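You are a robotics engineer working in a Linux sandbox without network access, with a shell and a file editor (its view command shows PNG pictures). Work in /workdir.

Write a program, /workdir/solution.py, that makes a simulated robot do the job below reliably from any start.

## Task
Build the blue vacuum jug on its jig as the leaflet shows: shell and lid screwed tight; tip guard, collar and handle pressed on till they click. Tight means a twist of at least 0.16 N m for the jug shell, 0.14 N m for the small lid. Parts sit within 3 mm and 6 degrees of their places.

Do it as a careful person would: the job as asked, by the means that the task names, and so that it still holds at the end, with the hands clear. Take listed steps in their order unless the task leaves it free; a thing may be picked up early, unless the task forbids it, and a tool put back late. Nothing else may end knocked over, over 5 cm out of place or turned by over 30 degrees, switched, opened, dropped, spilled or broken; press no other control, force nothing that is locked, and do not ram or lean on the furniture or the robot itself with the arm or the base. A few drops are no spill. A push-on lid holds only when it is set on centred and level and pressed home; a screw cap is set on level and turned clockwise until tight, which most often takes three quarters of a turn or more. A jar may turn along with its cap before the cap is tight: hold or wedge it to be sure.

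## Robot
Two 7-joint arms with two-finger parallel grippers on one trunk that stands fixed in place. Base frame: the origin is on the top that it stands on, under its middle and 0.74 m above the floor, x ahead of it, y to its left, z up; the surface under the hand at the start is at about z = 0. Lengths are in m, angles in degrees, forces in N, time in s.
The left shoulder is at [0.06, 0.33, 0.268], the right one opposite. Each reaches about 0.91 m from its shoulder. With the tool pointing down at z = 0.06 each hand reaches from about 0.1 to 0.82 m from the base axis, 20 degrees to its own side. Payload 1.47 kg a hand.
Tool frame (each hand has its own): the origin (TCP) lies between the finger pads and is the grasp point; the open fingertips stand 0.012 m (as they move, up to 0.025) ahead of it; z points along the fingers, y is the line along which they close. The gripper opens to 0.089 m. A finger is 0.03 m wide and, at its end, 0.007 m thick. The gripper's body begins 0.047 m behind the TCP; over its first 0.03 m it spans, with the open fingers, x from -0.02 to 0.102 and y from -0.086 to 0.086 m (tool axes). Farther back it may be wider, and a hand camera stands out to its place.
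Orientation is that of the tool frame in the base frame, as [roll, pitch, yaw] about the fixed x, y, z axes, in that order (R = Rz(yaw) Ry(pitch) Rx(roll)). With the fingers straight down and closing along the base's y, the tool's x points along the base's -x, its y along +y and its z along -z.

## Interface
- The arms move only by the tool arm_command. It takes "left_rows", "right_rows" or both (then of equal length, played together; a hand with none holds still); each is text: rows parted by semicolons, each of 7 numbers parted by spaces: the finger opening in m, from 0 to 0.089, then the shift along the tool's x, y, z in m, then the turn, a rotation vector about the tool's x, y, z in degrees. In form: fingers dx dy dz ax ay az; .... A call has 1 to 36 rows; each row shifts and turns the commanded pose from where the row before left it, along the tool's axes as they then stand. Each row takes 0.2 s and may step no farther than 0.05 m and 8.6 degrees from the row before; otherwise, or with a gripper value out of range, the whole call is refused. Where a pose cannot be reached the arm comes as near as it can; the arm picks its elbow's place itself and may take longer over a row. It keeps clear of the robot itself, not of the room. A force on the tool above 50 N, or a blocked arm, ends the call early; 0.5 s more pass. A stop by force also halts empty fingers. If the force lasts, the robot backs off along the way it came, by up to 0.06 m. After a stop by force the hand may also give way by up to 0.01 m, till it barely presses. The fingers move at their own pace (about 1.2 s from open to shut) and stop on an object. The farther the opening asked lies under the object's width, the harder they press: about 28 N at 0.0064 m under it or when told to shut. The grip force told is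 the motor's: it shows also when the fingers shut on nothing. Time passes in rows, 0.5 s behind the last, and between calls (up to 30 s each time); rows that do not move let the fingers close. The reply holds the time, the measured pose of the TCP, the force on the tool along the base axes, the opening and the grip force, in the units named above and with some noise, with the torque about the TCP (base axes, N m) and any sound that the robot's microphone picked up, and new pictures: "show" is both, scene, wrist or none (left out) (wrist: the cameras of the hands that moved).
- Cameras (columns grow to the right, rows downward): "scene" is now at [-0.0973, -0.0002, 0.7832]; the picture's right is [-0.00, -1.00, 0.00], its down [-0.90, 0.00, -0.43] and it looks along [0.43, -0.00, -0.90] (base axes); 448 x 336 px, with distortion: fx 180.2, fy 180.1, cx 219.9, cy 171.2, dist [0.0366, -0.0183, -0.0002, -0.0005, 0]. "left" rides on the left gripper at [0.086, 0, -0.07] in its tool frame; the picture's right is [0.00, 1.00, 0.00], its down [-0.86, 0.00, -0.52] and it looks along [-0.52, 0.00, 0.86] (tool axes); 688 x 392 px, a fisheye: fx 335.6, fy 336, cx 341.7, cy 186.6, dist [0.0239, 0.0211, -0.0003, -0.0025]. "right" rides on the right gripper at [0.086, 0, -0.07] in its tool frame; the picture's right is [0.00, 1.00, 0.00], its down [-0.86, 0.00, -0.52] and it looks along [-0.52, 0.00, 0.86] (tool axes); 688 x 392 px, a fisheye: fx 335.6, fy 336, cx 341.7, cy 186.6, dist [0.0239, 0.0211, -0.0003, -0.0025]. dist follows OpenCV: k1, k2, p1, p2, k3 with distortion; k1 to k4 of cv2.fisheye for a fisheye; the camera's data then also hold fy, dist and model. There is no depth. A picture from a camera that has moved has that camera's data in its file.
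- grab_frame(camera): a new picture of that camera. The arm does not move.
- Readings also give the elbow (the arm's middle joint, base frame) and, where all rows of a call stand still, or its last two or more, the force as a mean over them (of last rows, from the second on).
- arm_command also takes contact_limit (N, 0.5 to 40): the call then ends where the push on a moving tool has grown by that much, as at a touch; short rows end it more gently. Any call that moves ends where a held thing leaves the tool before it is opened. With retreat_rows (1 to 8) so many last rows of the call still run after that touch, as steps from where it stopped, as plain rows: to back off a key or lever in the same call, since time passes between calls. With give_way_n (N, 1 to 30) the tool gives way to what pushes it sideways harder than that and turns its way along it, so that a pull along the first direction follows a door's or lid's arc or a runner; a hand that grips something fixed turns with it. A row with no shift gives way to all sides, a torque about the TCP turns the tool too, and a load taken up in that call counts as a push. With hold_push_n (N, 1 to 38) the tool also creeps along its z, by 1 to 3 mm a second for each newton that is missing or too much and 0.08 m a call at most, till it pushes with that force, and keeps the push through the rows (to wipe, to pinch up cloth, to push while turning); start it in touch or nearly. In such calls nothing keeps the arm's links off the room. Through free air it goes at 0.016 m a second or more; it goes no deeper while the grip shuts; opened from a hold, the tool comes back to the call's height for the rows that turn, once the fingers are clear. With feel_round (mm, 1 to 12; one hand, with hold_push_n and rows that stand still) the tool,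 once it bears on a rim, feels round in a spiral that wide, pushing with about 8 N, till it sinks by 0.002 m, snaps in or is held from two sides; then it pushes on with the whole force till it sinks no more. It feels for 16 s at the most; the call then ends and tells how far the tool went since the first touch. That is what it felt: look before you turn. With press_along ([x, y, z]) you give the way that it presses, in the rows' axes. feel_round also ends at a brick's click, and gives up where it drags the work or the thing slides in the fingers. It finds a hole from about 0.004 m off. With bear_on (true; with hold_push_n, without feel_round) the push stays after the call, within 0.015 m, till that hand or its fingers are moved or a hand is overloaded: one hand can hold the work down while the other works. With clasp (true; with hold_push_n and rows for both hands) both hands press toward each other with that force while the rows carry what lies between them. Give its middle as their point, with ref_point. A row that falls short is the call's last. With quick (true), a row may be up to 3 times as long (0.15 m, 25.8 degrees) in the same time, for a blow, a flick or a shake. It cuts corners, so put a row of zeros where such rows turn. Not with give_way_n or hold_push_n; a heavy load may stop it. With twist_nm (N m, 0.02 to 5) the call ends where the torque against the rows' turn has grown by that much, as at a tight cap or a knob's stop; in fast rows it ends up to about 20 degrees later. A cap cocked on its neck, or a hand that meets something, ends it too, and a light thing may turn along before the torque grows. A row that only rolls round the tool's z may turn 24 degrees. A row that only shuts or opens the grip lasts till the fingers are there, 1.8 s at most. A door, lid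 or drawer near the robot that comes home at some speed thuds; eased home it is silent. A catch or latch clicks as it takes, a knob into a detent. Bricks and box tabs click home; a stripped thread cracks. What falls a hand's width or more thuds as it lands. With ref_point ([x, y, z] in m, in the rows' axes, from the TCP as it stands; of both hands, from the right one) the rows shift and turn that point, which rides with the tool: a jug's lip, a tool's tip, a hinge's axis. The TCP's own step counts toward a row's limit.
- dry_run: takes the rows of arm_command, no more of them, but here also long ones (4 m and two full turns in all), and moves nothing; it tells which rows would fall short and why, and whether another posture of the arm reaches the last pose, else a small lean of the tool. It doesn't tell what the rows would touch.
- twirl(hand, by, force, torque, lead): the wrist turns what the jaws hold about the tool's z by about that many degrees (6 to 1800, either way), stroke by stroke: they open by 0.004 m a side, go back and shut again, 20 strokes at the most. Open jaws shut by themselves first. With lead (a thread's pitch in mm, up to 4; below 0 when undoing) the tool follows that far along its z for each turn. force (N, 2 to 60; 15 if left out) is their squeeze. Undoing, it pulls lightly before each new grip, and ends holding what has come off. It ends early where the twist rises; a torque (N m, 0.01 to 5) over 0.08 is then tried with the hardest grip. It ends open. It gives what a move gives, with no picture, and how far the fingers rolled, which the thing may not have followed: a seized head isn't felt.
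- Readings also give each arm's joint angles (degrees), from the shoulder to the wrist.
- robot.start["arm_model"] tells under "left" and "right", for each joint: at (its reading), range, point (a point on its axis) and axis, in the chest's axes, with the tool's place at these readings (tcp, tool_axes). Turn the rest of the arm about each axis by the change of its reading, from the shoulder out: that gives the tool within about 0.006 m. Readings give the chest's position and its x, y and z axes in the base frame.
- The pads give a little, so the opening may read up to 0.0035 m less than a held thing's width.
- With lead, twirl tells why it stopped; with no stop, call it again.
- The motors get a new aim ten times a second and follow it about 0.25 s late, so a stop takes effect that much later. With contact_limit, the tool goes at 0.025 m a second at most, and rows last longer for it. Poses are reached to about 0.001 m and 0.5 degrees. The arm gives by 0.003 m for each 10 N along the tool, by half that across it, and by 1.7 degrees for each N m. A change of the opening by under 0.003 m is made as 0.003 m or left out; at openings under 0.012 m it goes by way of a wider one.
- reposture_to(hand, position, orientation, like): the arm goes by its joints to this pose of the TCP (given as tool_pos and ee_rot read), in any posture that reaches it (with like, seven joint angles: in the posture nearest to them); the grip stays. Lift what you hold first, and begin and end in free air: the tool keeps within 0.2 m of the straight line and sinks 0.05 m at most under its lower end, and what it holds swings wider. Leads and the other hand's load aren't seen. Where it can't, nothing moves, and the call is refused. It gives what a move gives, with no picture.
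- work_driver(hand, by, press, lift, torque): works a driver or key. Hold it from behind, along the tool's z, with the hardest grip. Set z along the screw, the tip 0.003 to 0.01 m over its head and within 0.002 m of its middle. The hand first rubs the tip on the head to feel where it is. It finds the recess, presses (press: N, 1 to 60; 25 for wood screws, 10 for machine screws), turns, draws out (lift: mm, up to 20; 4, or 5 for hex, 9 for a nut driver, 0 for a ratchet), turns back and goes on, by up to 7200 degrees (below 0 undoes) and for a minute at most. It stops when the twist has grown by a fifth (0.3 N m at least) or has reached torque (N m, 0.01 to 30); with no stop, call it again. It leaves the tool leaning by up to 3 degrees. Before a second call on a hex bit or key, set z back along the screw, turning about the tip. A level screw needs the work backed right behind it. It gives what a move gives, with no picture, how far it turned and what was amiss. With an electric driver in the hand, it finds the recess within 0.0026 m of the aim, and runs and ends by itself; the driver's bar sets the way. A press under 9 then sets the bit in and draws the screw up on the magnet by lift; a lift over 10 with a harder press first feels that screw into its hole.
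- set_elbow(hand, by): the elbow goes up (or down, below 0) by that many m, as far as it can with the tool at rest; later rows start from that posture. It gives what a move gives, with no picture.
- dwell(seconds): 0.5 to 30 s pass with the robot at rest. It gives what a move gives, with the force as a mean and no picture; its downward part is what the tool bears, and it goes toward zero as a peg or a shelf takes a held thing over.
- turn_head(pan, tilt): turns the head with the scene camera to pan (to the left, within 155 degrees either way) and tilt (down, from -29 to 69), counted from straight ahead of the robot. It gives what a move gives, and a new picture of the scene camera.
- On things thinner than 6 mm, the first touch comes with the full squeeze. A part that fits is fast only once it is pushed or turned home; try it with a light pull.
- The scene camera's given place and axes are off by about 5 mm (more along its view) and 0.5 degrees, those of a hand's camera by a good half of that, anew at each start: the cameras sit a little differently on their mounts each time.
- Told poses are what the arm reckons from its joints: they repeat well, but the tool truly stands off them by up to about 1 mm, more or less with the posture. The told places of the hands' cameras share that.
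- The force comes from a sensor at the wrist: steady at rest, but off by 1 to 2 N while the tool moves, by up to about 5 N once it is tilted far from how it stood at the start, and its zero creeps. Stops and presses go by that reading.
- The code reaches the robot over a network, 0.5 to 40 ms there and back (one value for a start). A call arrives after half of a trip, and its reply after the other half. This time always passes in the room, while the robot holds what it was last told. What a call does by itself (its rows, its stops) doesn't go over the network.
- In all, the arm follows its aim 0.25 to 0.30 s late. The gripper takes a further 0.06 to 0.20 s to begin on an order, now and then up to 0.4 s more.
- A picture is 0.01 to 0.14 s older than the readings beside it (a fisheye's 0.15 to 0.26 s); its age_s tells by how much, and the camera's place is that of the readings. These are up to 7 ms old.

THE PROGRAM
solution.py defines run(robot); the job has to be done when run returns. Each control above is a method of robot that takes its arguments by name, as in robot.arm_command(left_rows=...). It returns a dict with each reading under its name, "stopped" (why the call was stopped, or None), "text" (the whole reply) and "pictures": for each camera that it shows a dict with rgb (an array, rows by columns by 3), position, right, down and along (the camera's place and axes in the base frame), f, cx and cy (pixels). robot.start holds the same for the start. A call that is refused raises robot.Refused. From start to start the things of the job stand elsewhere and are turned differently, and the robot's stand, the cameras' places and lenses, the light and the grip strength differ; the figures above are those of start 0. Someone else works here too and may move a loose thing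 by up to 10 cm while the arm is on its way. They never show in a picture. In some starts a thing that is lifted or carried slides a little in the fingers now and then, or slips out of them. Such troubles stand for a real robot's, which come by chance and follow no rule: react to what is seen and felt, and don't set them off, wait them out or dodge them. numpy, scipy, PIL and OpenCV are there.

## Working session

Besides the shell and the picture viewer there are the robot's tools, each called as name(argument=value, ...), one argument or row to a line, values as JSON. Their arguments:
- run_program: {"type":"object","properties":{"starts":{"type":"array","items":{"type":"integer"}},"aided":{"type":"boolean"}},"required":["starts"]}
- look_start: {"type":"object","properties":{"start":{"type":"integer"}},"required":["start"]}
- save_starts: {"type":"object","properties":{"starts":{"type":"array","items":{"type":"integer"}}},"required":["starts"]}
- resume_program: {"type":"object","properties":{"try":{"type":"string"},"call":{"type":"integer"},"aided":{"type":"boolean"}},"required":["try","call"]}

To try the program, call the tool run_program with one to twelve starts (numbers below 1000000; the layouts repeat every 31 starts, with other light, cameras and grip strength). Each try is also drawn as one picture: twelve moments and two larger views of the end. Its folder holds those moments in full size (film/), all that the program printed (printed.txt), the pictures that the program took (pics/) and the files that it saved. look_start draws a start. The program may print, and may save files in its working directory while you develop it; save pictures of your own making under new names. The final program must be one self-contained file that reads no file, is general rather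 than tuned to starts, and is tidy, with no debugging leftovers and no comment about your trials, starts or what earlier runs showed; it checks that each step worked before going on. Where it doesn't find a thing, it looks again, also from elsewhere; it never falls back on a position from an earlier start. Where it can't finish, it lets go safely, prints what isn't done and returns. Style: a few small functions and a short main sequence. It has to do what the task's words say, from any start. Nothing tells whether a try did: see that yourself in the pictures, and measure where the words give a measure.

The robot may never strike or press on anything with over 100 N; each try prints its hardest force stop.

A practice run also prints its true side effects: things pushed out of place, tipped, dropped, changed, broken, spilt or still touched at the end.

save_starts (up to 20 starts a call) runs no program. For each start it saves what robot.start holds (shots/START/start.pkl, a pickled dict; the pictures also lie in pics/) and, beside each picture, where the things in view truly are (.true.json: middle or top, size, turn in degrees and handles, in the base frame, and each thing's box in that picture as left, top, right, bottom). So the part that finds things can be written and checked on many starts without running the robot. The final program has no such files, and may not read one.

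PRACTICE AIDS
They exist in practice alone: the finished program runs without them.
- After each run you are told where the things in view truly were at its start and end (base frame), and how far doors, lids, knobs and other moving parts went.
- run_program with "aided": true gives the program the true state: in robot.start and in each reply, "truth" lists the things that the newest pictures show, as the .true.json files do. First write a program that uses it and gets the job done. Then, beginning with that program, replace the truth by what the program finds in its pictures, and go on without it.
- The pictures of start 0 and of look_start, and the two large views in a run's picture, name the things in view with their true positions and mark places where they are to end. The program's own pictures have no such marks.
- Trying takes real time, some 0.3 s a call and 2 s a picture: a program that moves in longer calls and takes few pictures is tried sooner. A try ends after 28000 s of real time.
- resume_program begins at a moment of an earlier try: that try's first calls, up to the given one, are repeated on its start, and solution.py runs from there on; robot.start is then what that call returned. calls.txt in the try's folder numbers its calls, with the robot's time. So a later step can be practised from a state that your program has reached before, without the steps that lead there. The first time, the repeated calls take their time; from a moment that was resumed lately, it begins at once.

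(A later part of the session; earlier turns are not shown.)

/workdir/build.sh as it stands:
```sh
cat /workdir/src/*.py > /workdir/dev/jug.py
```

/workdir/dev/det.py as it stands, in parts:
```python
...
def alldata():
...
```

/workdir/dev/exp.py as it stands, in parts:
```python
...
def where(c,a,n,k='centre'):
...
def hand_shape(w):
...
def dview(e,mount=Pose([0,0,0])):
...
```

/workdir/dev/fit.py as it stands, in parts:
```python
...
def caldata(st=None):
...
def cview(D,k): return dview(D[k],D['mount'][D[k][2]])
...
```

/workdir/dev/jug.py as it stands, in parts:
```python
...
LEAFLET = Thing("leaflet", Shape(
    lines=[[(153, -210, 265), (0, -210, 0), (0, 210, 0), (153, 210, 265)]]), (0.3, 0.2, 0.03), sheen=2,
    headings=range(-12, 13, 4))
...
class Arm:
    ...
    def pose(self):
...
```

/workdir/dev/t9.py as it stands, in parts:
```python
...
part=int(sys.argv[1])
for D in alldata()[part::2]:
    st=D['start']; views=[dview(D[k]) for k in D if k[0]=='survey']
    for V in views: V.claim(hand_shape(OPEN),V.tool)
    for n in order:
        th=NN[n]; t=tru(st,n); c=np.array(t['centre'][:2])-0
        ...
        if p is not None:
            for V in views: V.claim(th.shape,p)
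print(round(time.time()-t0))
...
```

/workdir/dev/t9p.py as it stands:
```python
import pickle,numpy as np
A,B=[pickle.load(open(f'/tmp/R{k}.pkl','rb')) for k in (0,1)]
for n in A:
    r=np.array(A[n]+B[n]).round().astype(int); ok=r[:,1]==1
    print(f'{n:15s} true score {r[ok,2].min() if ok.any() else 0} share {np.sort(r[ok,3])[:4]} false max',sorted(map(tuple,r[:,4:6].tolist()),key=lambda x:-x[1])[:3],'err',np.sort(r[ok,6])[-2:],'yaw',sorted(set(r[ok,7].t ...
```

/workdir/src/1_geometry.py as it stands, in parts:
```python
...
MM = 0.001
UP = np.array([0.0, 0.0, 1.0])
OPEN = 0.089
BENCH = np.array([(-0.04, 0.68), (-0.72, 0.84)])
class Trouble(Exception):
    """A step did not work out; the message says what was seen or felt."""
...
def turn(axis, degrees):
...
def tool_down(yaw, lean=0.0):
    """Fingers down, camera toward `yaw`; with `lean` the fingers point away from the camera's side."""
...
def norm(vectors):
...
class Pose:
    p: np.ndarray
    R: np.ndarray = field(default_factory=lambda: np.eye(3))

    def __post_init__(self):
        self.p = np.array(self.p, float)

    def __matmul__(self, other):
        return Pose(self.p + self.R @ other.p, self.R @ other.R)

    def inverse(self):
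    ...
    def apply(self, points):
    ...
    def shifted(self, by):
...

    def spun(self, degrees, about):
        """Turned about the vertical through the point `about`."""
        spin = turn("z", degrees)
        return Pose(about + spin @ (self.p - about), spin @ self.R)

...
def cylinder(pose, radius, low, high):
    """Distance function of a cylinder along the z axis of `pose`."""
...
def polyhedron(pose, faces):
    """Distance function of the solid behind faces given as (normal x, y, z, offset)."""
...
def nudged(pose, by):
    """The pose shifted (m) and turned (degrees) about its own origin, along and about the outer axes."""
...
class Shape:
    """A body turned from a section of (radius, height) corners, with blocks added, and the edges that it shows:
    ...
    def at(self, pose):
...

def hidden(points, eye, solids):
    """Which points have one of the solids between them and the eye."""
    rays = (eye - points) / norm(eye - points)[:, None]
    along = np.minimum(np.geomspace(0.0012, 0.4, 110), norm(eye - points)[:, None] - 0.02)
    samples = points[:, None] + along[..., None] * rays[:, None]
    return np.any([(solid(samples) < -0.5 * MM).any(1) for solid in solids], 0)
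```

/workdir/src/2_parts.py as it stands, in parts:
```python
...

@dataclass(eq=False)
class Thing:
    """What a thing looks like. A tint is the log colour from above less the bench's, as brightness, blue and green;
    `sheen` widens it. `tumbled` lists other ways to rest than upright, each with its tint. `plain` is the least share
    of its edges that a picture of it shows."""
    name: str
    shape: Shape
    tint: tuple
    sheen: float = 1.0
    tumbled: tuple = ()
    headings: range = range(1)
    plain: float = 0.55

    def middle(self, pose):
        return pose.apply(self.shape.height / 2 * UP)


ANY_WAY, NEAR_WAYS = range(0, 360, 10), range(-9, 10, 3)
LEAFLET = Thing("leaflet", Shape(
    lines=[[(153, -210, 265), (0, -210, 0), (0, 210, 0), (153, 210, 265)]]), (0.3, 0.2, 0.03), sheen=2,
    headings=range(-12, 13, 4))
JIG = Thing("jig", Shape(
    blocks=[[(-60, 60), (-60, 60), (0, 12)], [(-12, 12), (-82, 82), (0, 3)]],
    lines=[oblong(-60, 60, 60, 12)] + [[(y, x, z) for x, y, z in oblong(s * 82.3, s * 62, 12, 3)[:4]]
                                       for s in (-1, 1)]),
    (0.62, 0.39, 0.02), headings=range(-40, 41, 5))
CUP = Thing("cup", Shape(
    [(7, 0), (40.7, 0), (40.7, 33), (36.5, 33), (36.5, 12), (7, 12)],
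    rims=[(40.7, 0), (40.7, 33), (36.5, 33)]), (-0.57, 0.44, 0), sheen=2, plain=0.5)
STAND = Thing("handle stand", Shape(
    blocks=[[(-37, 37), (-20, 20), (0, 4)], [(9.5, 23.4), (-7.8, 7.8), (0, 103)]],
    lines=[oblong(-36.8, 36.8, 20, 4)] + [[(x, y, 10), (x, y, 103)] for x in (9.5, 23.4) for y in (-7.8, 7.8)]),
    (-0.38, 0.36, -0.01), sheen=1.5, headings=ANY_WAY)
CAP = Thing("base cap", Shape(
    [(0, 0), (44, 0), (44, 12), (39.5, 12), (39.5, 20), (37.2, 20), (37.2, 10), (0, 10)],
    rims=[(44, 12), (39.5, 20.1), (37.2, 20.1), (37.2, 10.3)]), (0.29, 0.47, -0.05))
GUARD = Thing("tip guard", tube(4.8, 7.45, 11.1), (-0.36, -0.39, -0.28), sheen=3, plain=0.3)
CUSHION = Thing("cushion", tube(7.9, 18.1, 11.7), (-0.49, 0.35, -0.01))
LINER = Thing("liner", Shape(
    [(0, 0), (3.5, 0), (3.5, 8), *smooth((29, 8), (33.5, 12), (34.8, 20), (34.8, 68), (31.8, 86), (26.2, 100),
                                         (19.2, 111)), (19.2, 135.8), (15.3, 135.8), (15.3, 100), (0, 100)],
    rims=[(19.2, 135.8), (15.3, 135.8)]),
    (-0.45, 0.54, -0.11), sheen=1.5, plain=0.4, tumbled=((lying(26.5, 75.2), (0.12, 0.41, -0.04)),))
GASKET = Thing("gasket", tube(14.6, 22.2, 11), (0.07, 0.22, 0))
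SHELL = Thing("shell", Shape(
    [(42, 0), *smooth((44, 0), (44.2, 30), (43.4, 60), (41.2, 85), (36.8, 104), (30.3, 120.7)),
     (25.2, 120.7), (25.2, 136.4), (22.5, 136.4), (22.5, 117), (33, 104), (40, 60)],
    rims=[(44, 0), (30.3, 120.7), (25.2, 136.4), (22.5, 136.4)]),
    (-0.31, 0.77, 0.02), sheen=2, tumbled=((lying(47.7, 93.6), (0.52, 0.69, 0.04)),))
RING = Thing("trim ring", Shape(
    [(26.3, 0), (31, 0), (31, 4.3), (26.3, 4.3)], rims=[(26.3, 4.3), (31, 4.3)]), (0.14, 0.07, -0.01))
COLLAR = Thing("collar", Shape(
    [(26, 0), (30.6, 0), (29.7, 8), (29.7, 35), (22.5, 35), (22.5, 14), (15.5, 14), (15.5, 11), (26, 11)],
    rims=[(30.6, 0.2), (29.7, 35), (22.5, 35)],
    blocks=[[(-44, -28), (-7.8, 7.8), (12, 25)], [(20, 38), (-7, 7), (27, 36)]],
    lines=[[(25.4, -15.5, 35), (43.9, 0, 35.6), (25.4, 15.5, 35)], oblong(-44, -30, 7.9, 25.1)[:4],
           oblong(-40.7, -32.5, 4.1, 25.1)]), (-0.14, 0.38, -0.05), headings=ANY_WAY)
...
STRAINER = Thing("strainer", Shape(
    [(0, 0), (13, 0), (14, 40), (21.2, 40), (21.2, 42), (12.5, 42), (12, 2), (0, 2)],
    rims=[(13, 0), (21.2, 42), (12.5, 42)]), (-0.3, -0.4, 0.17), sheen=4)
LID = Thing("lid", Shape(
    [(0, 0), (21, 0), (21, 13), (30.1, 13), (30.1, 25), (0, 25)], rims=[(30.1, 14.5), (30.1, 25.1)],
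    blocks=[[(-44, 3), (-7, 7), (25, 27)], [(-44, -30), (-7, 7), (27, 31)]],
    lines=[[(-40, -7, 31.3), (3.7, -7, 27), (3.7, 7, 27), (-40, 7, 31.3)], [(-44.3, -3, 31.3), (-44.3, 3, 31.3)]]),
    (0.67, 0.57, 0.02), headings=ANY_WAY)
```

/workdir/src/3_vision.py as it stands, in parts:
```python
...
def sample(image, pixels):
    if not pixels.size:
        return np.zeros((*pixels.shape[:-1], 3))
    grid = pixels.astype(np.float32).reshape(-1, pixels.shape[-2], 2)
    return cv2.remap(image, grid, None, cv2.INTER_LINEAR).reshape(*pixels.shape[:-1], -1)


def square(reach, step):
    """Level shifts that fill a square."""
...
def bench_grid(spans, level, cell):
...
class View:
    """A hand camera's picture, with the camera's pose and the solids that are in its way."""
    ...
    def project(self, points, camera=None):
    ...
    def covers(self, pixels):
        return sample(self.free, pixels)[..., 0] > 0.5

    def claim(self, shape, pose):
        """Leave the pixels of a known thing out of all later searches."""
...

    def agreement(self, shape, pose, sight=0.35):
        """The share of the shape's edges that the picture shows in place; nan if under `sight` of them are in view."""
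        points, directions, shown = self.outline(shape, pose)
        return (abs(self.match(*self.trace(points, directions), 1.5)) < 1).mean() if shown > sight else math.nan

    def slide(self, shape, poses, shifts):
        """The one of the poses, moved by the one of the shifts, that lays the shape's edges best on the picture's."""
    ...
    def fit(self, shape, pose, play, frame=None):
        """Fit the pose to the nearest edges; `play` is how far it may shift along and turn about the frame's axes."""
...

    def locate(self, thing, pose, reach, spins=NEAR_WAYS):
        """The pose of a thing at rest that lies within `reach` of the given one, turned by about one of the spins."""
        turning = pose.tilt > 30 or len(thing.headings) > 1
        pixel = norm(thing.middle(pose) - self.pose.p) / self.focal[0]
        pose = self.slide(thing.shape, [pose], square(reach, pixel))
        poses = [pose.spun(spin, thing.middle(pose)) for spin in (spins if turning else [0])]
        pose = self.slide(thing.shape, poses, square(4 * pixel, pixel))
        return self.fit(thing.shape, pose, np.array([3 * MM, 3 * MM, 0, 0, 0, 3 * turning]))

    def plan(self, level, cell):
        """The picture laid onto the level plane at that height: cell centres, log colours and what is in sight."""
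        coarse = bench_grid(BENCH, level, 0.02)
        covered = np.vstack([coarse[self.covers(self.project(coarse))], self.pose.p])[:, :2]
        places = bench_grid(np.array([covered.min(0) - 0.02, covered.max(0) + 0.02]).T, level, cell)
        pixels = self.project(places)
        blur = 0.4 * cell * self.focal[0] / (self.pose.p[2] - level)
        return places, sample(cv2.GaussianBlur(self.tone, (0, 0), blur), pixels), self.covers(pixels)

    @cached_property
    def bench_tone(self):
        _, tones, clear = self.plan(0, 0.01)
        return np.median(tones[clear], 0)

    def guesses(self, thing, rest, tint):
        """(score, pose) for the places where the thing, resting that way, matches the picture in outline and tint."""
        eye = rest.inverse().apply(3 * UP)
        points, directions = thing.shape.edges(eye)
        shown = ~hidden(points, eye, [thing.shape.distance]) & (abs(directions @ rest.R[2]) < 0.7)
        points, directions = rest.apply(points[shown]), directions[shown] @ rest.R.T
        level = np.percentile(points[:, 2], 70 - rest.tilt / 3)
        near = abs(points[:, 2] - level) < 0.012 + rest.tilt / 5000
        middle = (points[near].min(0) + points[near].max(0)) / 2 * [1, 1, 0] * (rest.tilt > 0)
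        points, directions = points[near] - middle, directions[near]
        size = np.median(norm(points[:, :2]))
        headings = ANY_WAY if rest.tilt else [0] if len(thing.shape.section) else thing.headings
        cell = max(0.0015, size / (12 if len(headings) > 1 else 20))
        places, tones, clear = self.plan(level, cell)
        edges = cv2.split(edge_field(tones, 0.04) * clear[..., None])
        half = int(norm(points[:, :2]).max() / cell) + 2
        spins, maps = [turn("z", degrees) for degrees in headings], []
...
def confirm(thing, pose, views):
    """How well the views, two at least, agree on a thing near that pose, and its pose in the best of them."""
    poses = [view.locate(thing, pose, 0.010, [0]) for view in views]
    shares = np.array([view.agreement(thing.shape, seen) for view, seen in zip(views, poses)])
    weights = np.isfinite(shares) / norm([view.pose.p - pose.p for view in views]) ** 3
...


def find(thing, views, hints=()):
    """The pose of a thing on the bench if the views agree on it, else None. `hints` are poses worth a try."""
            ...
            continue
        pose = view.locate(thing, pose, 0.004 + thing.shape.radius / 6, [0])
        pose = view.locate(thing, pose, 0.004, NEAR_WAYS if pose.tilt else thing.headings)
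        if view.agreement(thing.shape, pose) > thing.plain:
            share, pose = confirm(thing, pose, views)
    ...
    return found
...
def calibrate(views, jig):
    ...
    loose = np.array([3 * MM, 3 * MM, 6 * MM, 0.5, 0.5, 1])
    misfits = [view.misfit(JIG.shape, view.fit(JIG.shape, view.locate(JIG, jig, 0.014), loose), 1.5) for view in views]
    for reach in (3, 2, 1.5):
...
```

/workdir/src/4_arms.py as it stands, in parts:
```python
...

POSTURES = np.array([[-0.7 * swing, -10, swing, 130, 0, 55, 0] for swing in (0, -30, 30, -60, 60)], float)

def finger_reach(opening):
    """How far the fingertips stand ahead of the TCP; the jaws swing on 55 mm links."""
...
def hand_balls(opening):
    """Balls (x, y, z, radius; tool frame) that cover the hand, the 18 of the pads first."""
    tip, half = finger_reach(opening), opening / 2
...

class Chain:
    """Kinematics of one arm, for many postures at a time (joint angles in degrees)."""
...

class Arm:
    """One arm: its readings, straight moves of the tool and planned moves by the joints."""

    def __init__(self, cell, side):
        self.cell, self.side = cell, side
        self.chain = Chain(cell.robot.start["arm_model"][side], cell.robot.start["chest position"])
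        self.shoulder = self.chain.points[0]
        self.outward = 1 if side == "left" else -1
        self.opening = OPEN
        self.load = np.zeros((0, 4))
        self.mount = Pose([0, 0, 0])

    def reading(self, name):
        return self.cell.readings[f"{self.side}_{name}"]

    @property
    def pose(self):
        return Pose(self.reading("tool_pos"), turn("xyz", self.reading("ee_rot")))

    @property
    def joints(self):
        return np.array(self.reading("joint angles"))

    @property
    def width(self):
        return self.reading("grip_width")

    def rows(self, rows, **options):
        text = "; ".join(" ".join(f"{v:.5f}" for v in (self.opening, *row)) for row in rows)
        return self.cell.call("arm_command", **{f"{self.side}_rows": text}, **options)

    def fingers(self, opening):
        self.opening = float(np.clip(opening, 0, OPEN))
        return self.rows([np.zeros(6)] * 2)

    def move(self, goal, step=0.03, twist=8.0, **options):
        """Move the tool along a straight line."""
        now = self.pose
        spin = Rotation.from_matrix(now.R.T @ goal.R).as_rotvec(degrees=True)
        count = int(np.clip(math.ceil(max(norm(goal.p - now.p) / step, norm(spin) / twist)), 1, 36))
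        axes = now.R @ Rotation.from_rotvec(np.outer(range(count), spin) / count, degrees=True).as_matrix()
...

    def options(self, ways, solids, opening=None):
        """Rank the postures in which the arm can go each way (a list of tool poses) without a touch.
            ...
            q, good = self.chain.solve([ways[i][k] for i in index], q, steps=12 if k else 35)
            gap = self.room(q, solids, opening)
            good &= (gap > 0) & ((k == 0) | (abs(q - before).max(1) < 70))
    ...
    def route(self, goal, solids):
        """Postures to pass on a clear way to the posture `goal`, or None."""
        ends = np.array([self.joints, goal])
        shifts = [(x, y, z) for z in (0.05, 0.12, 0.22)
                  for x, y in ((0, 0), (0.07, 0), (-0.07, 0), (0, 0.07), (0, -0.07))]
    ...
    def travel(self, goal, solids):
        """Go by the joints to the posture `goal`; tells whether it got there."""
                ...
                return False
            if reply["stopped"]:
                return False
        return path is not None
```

View /workdir/m1.png

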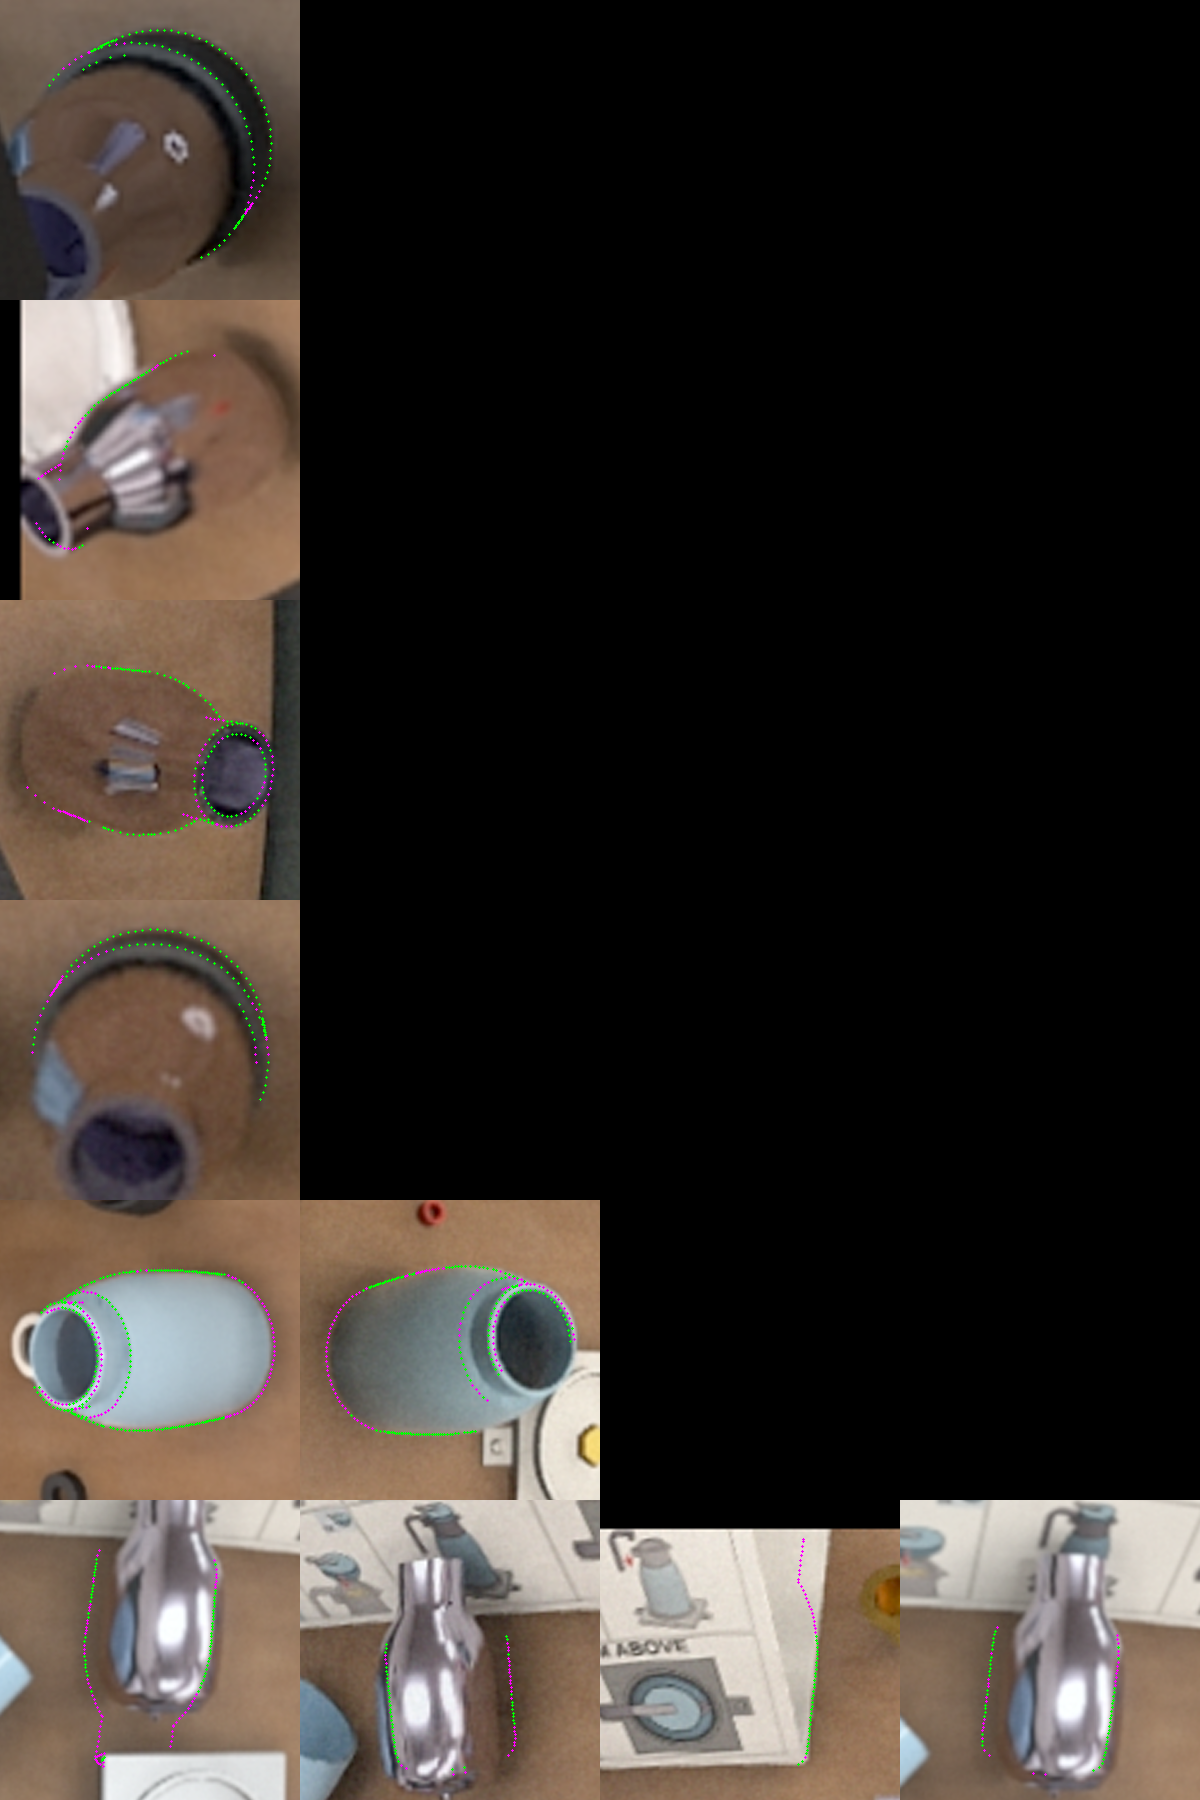

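```bash
cd /workdir && python - <<'E'
p='src/3_vision.py'
s=open(p).read()
a=s.index('        coarse = bench_grid(BENCH'); b=s.index('    @cached_property')
s=s[:a]+'''        coarse = bench_grid(BENCH, level, 0.012)
        shown = self.covers(self.project(coarse))
        shown[shown] = ~hidden(coarse[shown], self.pose.p, self.blinds, 30)
        covered = np.vstack([coarse[shown], self.pose.p])[:, :2]
        places = bench_grid(np.array([covered.min(0) - 0.012, covered.max(0) + 0.012]).T, level, cell)
        pixels = self.project(places)
        clear = self.covers(pixels) & (sample(np.float32(shown), (places[..., 1::-1] - BENCH[::-1, 0]) / 0.012) > 0)[..., 0]
        blur = 0.4 * cell * self.focal[0] / (self.pose.p[2] - level)
        return places, sample(cv2.GaussianBlur(self.tone, (0, 0), blur), pixels), clear

'''+s[b:]
s=s.replace("hidden(coarse[shown], self.pose.p, self.blinds, 30)","hidden(coarse[shown], self.pose.p, self.blinds)")
s=s.replace("sight=0.35","sight=0.25")
open(p,'w').write(s)
p='src/1_geometry.py'
s=open(p).read()
a=s.index('def hidden(')
s=s[:a]+'''def hidden(points, eye, solids):
    """Which points have one of the solids between them and the eye."""
    blocked, lengths = np.zeros(len(points), bool), norm(eye - points)
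    for solid in solids:
        rays, along = np.arange(len(points)), np.full(len(points), 1.2 * MM)
        while len(rays):
            gaps = solid(points[rays] + (eye - points[rays]) * (along / lengths[rays])[:, None])
            blocked[rays[gaps < -0.5 * MM]] = True
            along = along + np.maximum(gaps, 0.3 * MM + 0.02 * along)
            going = ~blocked[rays] & (along < lengths[rays] - 0.02)
            rays, along = rays[going], along[going]
    return blocked
'''
open(p,'w').write(s)
p='dev/t9.py'
s=open(p).read()
s=s.replace("    for V in views: V.claim(hand_shape(OPEN),V.tool)\n","")
s=s.replace("for V in views: V.claim(th.shape,p)","for V in views: V.blinds.append(polyhedron(p,[(-0.87,0,0.5,0),(1,0,0,0.193),(0,1,0,0.21),(0,-1,0,0.21),(0,0,1,0.265)])) if th is LEAFLET else V.claim(th.shape,p)")
s=s.replace("for D in alldata()[part::2]:","for D in caldata()[part::2]:").replace("dview(D[k]) for","cview(D,k) for")
open(p,'w').write(s)
E
sh build.sh; rm -f /tmp/bad_*
export OMP_NUM_THREADS=1; python dev/t9.py 0 & python dev/t9.py 1; wait; python dev/t9p.py; ls /tmp/bad_*
```

```text
54
8 rubber cushion [(np.float64(0.7), np.float64(0.51))]
74
leaflet         true score 57 share [75 84 85 86] false max [(0, 0), (0, 0), (0, 0)] err [6 7] yaw [89] BAD []
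jig             true score 66 share [91 91 91 91] false max [(0, 0), (0, 0), (0, 0)] err [3 5] yaw [-1] BAD []
neck gasket     true score 98 share [77 84 84 88] false max [(79, 65), (70, 57), (0, 0)] err [2 3] yaw [0] BAD []
trim ring       true score 75 share [72 87 92 93] false max [(0, 0), (0, 0), (0, 0)] err [3 7] yaw [0] BAD []
short strainer  true score 75 share [78 79 84 88] false max [(0, 0), (0, 0), (0, 0)] err [3 6] yaw [0] BAD []
small lid       true score 62 share [59 60 61 70] false max [(0, 0), (0, 0), (0, 0)] err [8 9] yaw [-37, 0, 62] BAD []
spout collar    true score 66 share [61 63 76 76] false max [(0, 0), (0, 0), (0, 0)] err [2 5] yaw [-76, 0] BAD []
small base cap  true score 72 share [69 71 73 75] false max [(55, 52), (46, 52), (53, 49)] err [3 6] yaw [0] BAD []
rubber cushion  true score 79 share [83 85 86 88] false max [(0, 0), (0, 0), (0, 0)] err [3 4] yaw [0] BAD [[8, -1, 70, 51, 0, 0, 0, 0]]
tip guard       true score 64 share [42 47 53 55] false max [(0, 0), (0, 0), (0, 0)] err [3 4] yaw [0] BAD []
jug shell       true score 74 share [78 80 82 83] false max [(0, 0), (0, 0), (0, 0)] err [2 4] yaw [0] BAD []
stand           true score 66 share [64 71 73 74] false max [(41, 53), (47, 18), (0, 0)] err [3 6] yaw [89, 91] BAD []
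glass liner     true score 49 share [46 62 72 75] false max [(42, 55), (40, 44), (40, 43)] err [2 4] yaw [0] BAD []
cup             true score 38 share [67 75 75 77] false max [(60, 40), (0, 0), (0, 0)] err [2 2] yaw [0] BAD []
/tmp/bad_8_rubber cushion.png
```

```bash
cd /workdir && python - <<'E'
p='src/3_vision.py'
s=open(p).read()
s=s.replace("    poses = [view.locate(thing, pose, 0.010, [0]) for view in views]\n","    poses = [view.locate(thing, pose, 0.010) for view in views]\n")
s=s.replace('''        pose = view.locate(thing, pose, 0.004 + thing.shape.radius / 6, [0])
        pose = view.locate(thing, pose, 0.004, NEAR_WAYS if pose.tilt else thing.headings)
''','''        pose = view.locate(thing, pose, 0.004 + thing.shape.radius / 6)
''')
a=s.index('    def locate(self'); b=s.index('    def plan(')
s=s[:a]+'''    def locate(self, thing, pose, reach, spins=None):
        """The pose of a thing at rest within `reach` of the given one and turned from it by about one of the spins."""
        spins = spins or (range(-9, 10, 3) if pose.tilt > 30 else thing.headings)
        pixel = norm(thing.middle(pose) - self.pose.p) / self.focal[0]
        pose = self.slide(thing.shape, [pose], square(reach, pixel))
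        pose = self.slide(thing.shape, [pose.spun(s, thing.middle(pose)) for s in spins], square(5 * pixel, pixel))
        return self.fit(thing.shape, pose, np.array([3 * MM, 3 * MM, 0, 0, 0, 3 * (len(spins) > 1)]))

'''+s[b:]
s=s.replace("view.locate(JIG, jig, 0.014)","view.locate(JIG, jig, 0.014, range(-3, 4))")
s=s.replace('''        clear = self.covers(pixels) & (sample(np.float32(shown), (places[..., 1::-1] - BENCH[::-1, 0]) / 0.012) > 0)[..., 0]
''','''        clear = self.covers(pixels) & (sample(np.float32(shown), (places[..., 1::-1] - BENCH[::-1, 0]) / 0.012) > 0)
''').replace("sample(self.free, pixels)[..., 0] > 0.5","sample(self.free, pixels) > 0.5")
s=s.replace("return np.zeros((*pixels.shape[:-1], 3))","return np.zeros(pixels.shape[:-1] + image.shape[2:])").replace(".reshape(*pixels.shape[:-1], -1)",".reshape(pixels.shape[:-1] + image.shape[2:])")
open(p,'w').write(s)

p='src/2_parts.py'
s=open(p).read()
s=s.replace("ANY_WAY, NEAR_WAYS = range(0, 360, 10), range(-9, 10, 3)\n","ANY_WAY = range(0, 360, 5)\n")
s=s.replace('''        return pose.apply(self.shape.height / 2 * UP)
''','''        return pose.apply(self.shape.height / 2 * UP)

    def solid(self, pose):
        if self is LEAFLET:
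            return polyhedron(pose, [(-0.866, 0, 0.5, 0.004), (1, 0, 0, 0.2), (0, 1, 0, 0.217), (0, -1, 0, 0.217),
                                     (0, 0, 1, 0.27)])
        return self.shape.at(pose)
''')
open(p,'w').write(s)
p='src/3_vision.py'
s=open(p).read()
s=s.replace("headings = ANY_WAY if rest.tilt else [0] if len(thing.shape.section) else thing.headings","headings = ANY_WAY[::2] if rest.tilt else [0] if len(thing.shape.section) else thing.headings")
open(p,'w').write(s)

p='src/1_geometry.py'
s=open(p).read()
s=s.replace('''    def spun(self, degrees''','''    def backed(self, by):
        return self.shifted(-by * self.R[:, 2])

    def spun(self, degrees''')
s=s.replace("    p: np.ndarray\n    R:","    p: np.ndarray = (0, 0, 0)\n    R:")
open(p,'w').write(s)

p='src/4_arms.py'
s=open(p).read()
s=s.replace('''POSTURES =''','''CAMERA = Pose([0.086, 0, -0.07], turn("y", -31) @ turn("z", 90))
POSTURES =''')
s=s.replace('''class Chain:''','''def hand_shape(opening):
    """The fingers and the hand's body, as far as they stand in the camera's way."""
    tip, half = finger_reach(opening) / MM, opening / 2 / MM
    finger = [(16, half + 0.5, half + 9, tip - 45, tip + 1), (13, half + 4, half + 18, tip - 60, tip - 7),
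              (17, max(half - 14, 0), half + 42, -75, tip - 42), (36, 0, 57, -150, -45)]
    return Shape(blocks=[[(-x, x), sorted((s * inner, s * outer)), (back, front)]
                         for x, inner, outer, back, front in finger for s in (-1, 1)])


class Chain:''')
a=s.index('class Arm:')
s=s[:a]+'''class Arm:
    """One arm: its readings, its camera, straight moves of the tool and planned moves by the joints."""

    def __init__(self, cell, side):
        self.cell, self.side = cell, side
        self.chain = Chain(cell.robot.start["arm_model"][side], cell.robot.start["chest position"])
        self.shoulder = self.chain.points[0]
        self.outward = 1 if side == "left" else -1
        self.opening = OPEN
        self.mount = Pose()
        self.load = None

    def reading(self, name):
        return self.cell.readings[f"{self.side}_{name}"]

    @property
    def pose(self):
        return Pose(self.reading("tool_pos"), turn("xyz", self.reading("ee_rot")))

    @property
    def joints(self):
        return np.array(self.reading("joint angles"))

    @property
    def width(self):
        return self.reading("grip_width")

    def follow(self, poses, **options):
        """Lead the tool through the poses, one row for each."""
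        steps = [a.inverse() @ b for a, b in zip([self.pose, *poses], poses)]
        rows = [(self.opening, *step.p, *Rotation.from_matrix(step.R).as_rotvec(degrees=True)) for step in steps]
        text = "; ".join(" ".join(f"{value:.5f}" for value in row) for row in rows)
        return self.cell.call("arm_command", **{f"{self.side}_rows": text}, **options)

    def wait(self, rows=1, **options):
        return self.follow([self.pose] * rows, **options)

    def fingers(self, opening):
        self.opening = float(np.clip(opening, 0, OPEN))
        self.wait(2)

    def move(self, goal, step=0.02, **options):
        """Move the tool along a straight line."""
        now = self.pose
        spin = Rotation.from_matrix(goal.R @ now.R.T).as_rotvec(degrees=True)
        count = int(np.clip(math.ceil(max(norm(goal.p - now.p) / step, norm(spin) / 6)), 1, 36))
        return self.follow([nudged(now, np.append(goal.p - now.p, spin) * (k + 1) / count) for k in range(count)],
                           **options)

    def settle(self, goal):
        """Work off the joints' play with short corrections."""
        for _ in range(4):
            if norm(goal.p - self.pose.p) > 0.3 * MM or (self.pose.inverse() @ goal).tilt > 0.4:
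                self.move(goal)

    def look(self, blinds=()):
        picture = self.wait(show="wrist")["pictures"][self.side]
        return View(picture, self.mount, [hand_shape(self.width).at(self.pose), *blinds])

    def room(self, q, solids, opening=None, load=None):
        """For each posture, the least gap to the solids, the bench and the robot itself."""
        hand = hand_balls(self.width if opening is None else opening)
        bare = len(hand)
        hand = np.vstack([hand, (load or self.load).balls]) if load or self.load else hand
        centres, radii = self.chain.balls(q, hand)
        gaps = np.min([solid(centres) for solid in solids], 0) - radii
        above = (centres[..., 2] - radii)[:, :bare]
        above[:, :PADS] += np.where(above[:, :PADS] > -2 * MM, 1, 0)
        column = cylinder(Pose(self.shoulder), 0.050, -0.3, 0.05)(centres[:, :len(hand) + 2]) - radii[:len(hand) + 2]
        other = self.cell.other(self)
        others, other_radii = other.chain.balls(other.joints[None], hand_balls(OPEN)[PADS:])
        between = (norm(centres[:, PADS:, None] - others[0]) - radii[PADS:, None] - other_radii).min((1, 2))
        beside = (cylinder(Pose(other.shoulder), 0.085, -0.3, 0.05)(centres) - radii).min(1)
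        return np.min([gaps.min(1), above.min(1), column.min(1) - 0.005, between - 0.02, beside - 0.01], 0)

'''+s[s.index('    def options(self'):]
s=s.replace("def options(self, ways, solids, opening=None):","def options(self, ways, solids, opening=None, load=None):").replace("gap = self.room(q, solids, opening)","gap = self.room(q, solids, opening, load)")
s=s.replace("        ends = np.array([self.joints, goal])\n","        ends, solids = np.array([self.joints, goal]), [*solids, lambda points: points[..., 2]]\n")
s=s.replace('''            if reply["stopped"]:
                return False
        return path is not None
''','''            if reply["stopped"]:
                raise Trouble(f"the {self.side} arm was stopped on its way: {reply['stopped']}")
        return path is not None

    def go(self, ways, skip=()):
        """Go to the first pose of the best of the ways that can be reached; returns that way, or None."""
        for _, index, q in self.options(ways, self.cell.solids(skip))[:8]:
            if self.travel(q, self.cell.solids()):
                return ways[index]
        return None
''')
s=s.replace('''POSTURES =''','''PADS = 18
POSTURES =''').replace("the 18 of the pads first","those of the pads first")
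s=s.replace('''class Chain:''','''@dataclass
class Load:
    """A part in the hand, and its pose in the tool frame."""
    part: Thing
    pose: Pose

    @property
    def balls(self):
        points = np.vstack(self.part.shape.hulls)
        points = self.pose.apply(points[np.linspace(0, len(points) - 1, 60).astype(int)])
        return np.column_stack([points, np.full(len(points), 2 * MM)])


class Chain:''')
open(p,'w').write(s)
E
cat > src/5_cell.py <<'E'


# ---------------------------------------------------------------- the work cell

SEARCH_ORDER = [LEAFLET, JIG, SHELL, GASKET, RING, STRAINER, LID, COLLAR, CAP, CUSHION, GUARD, STAND, LINER, CUP]
OVERVIEWS = [(0.30, 0.10), (0.30, -0.10), (0.30, 0.38), (0.30, -0.34), (0.47, 0.36), (0.17, 0.12), (0.47, -0.34),
             (0.36, 0.50), (0.17, -0.14), (0.42, 0.0), (0.55, 0.44), (0.55, -0.44), (0.20, 0.48), (0.20, -0.48)]
HEAD_POLE = cylinder(Pose([-0.01, 0, 0]), 0.06, 0, 0.9)
HALF_BENCH = 0.63


class Cell:
    """The robot with its latest readings, and where the things on its bench are known to be."""

    def __init__(self, robot):
        self.robot, self.readings = robot, dict(robot.start)
        self.arms = [Arm(self, "left"), Arm(self, "right")]
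        self.where = {}
        self.missing = set(SEARCH_ORDER)
        self.built = []

    def call(self, name, **arguments):
        reply = getattr(self.robot, name)(**arguments)
        self.readings.update(reply)
        return reply

    def other(self, arm):
        return self.arms[arm is self.arms[0]]

    def solids(self, skip=(), where=None):
        """What an arm has to keep clear of. While things are missing, that is all the space they could fill."""
        solids = [thing.solid(pose) for thing, pose in (where or self.where).items() if thing not in skip]
        edge = HALF_BENCH + (self.where[JIG].p[1] if JIG in self.where else -0.1)
        solids += [HEAD_POLE, lambda points: edge - points[..., 1]]
        if self.missing:
            height = (LEAFLET if LEAFLET in self.missing else SHELL).shape.height + 0.01
            solids.append(lambda points: points[..., 2] - height)
        return solids

    def park(self, arm):
        rests = [Pose([x, y * arm.outward, 0.36], tool_down(0)) for x, y in ((0.33, 0.36), (0.38, 0.30))]
        if not any(norm(arm.pose.p - rest.p) < 0.01 or arm.go([[rest]]) for rest in rests):
            raise Trouble(f"the {arm.side} arm finds no way to its rest")

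    def overview(self, spot):
        """A picture from above that spot, or None if no hand gets there."""
        arm = self.arms[spot[1] < 0]
        self.park(self.other(arm))
        for lean in (-31, -15, -45):
            tools = [tool_down(yaw, lean) for yaw in (0, 180)]
            if arm.go([[Pose([*spot, 0] - R @ CAMERA.apply(0.45 * UP) + R @ CAMERA.R[:, 2] * 0 - R @ CAMERA.p * 0, R)]
                       for R in tools]):
                return arm.look()
        return None

    def search(self, things, least=2):
        """Look from above one spot after another, the nearest to their last places first, till the things are found."""
        last = [self.where.pop(thing).p[:2] for thing in things if thing in self.where]
        self.missing |= set(things)
        views = []
        for spot in sorted(OVERVIEWS, key=lambda spot: norm(last[0] - spot) if len(last) == 1 else 0):
            view = self.overview(spot)
            if view:
                views.append(view)
                for thing in self.where:
                    self.mark(thing, [view])
            if view and len(views) >= least and self.identify(views):
                break
        for arm in self.arms:
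            self.park(arm)
        if self.missing:
            raise Trouble("not found: " + ", ".join(thing.name for thing in self.missing))

    def mark(self, thing, views):
        for view in views:
            if thing is LEAFLET:
                view.blinds.append(thing.solid(self.where[thing]))
            elif thing not in (JIG, CUP):
                view.claim(thing.shape, self.where[thing])

    def identify(self, views):
        """Enter the missing things that the views show; tells whether that was all of them."""
        for thing in sorted(self.missing, key=SEARCH_ORDER.index):
            under_liner = [Pose(self.where[LINER].p * [1, 1, 0])] if thing is CUP and LINER in self.where else []
            pose = find(thing, views, under_liner)
            if pose:
                self.where[thing] = pose
                self.missing.remove(thing)
                self.mark(thing, views)
        return not self.missing
E
echo
```

```text
(no output)
```

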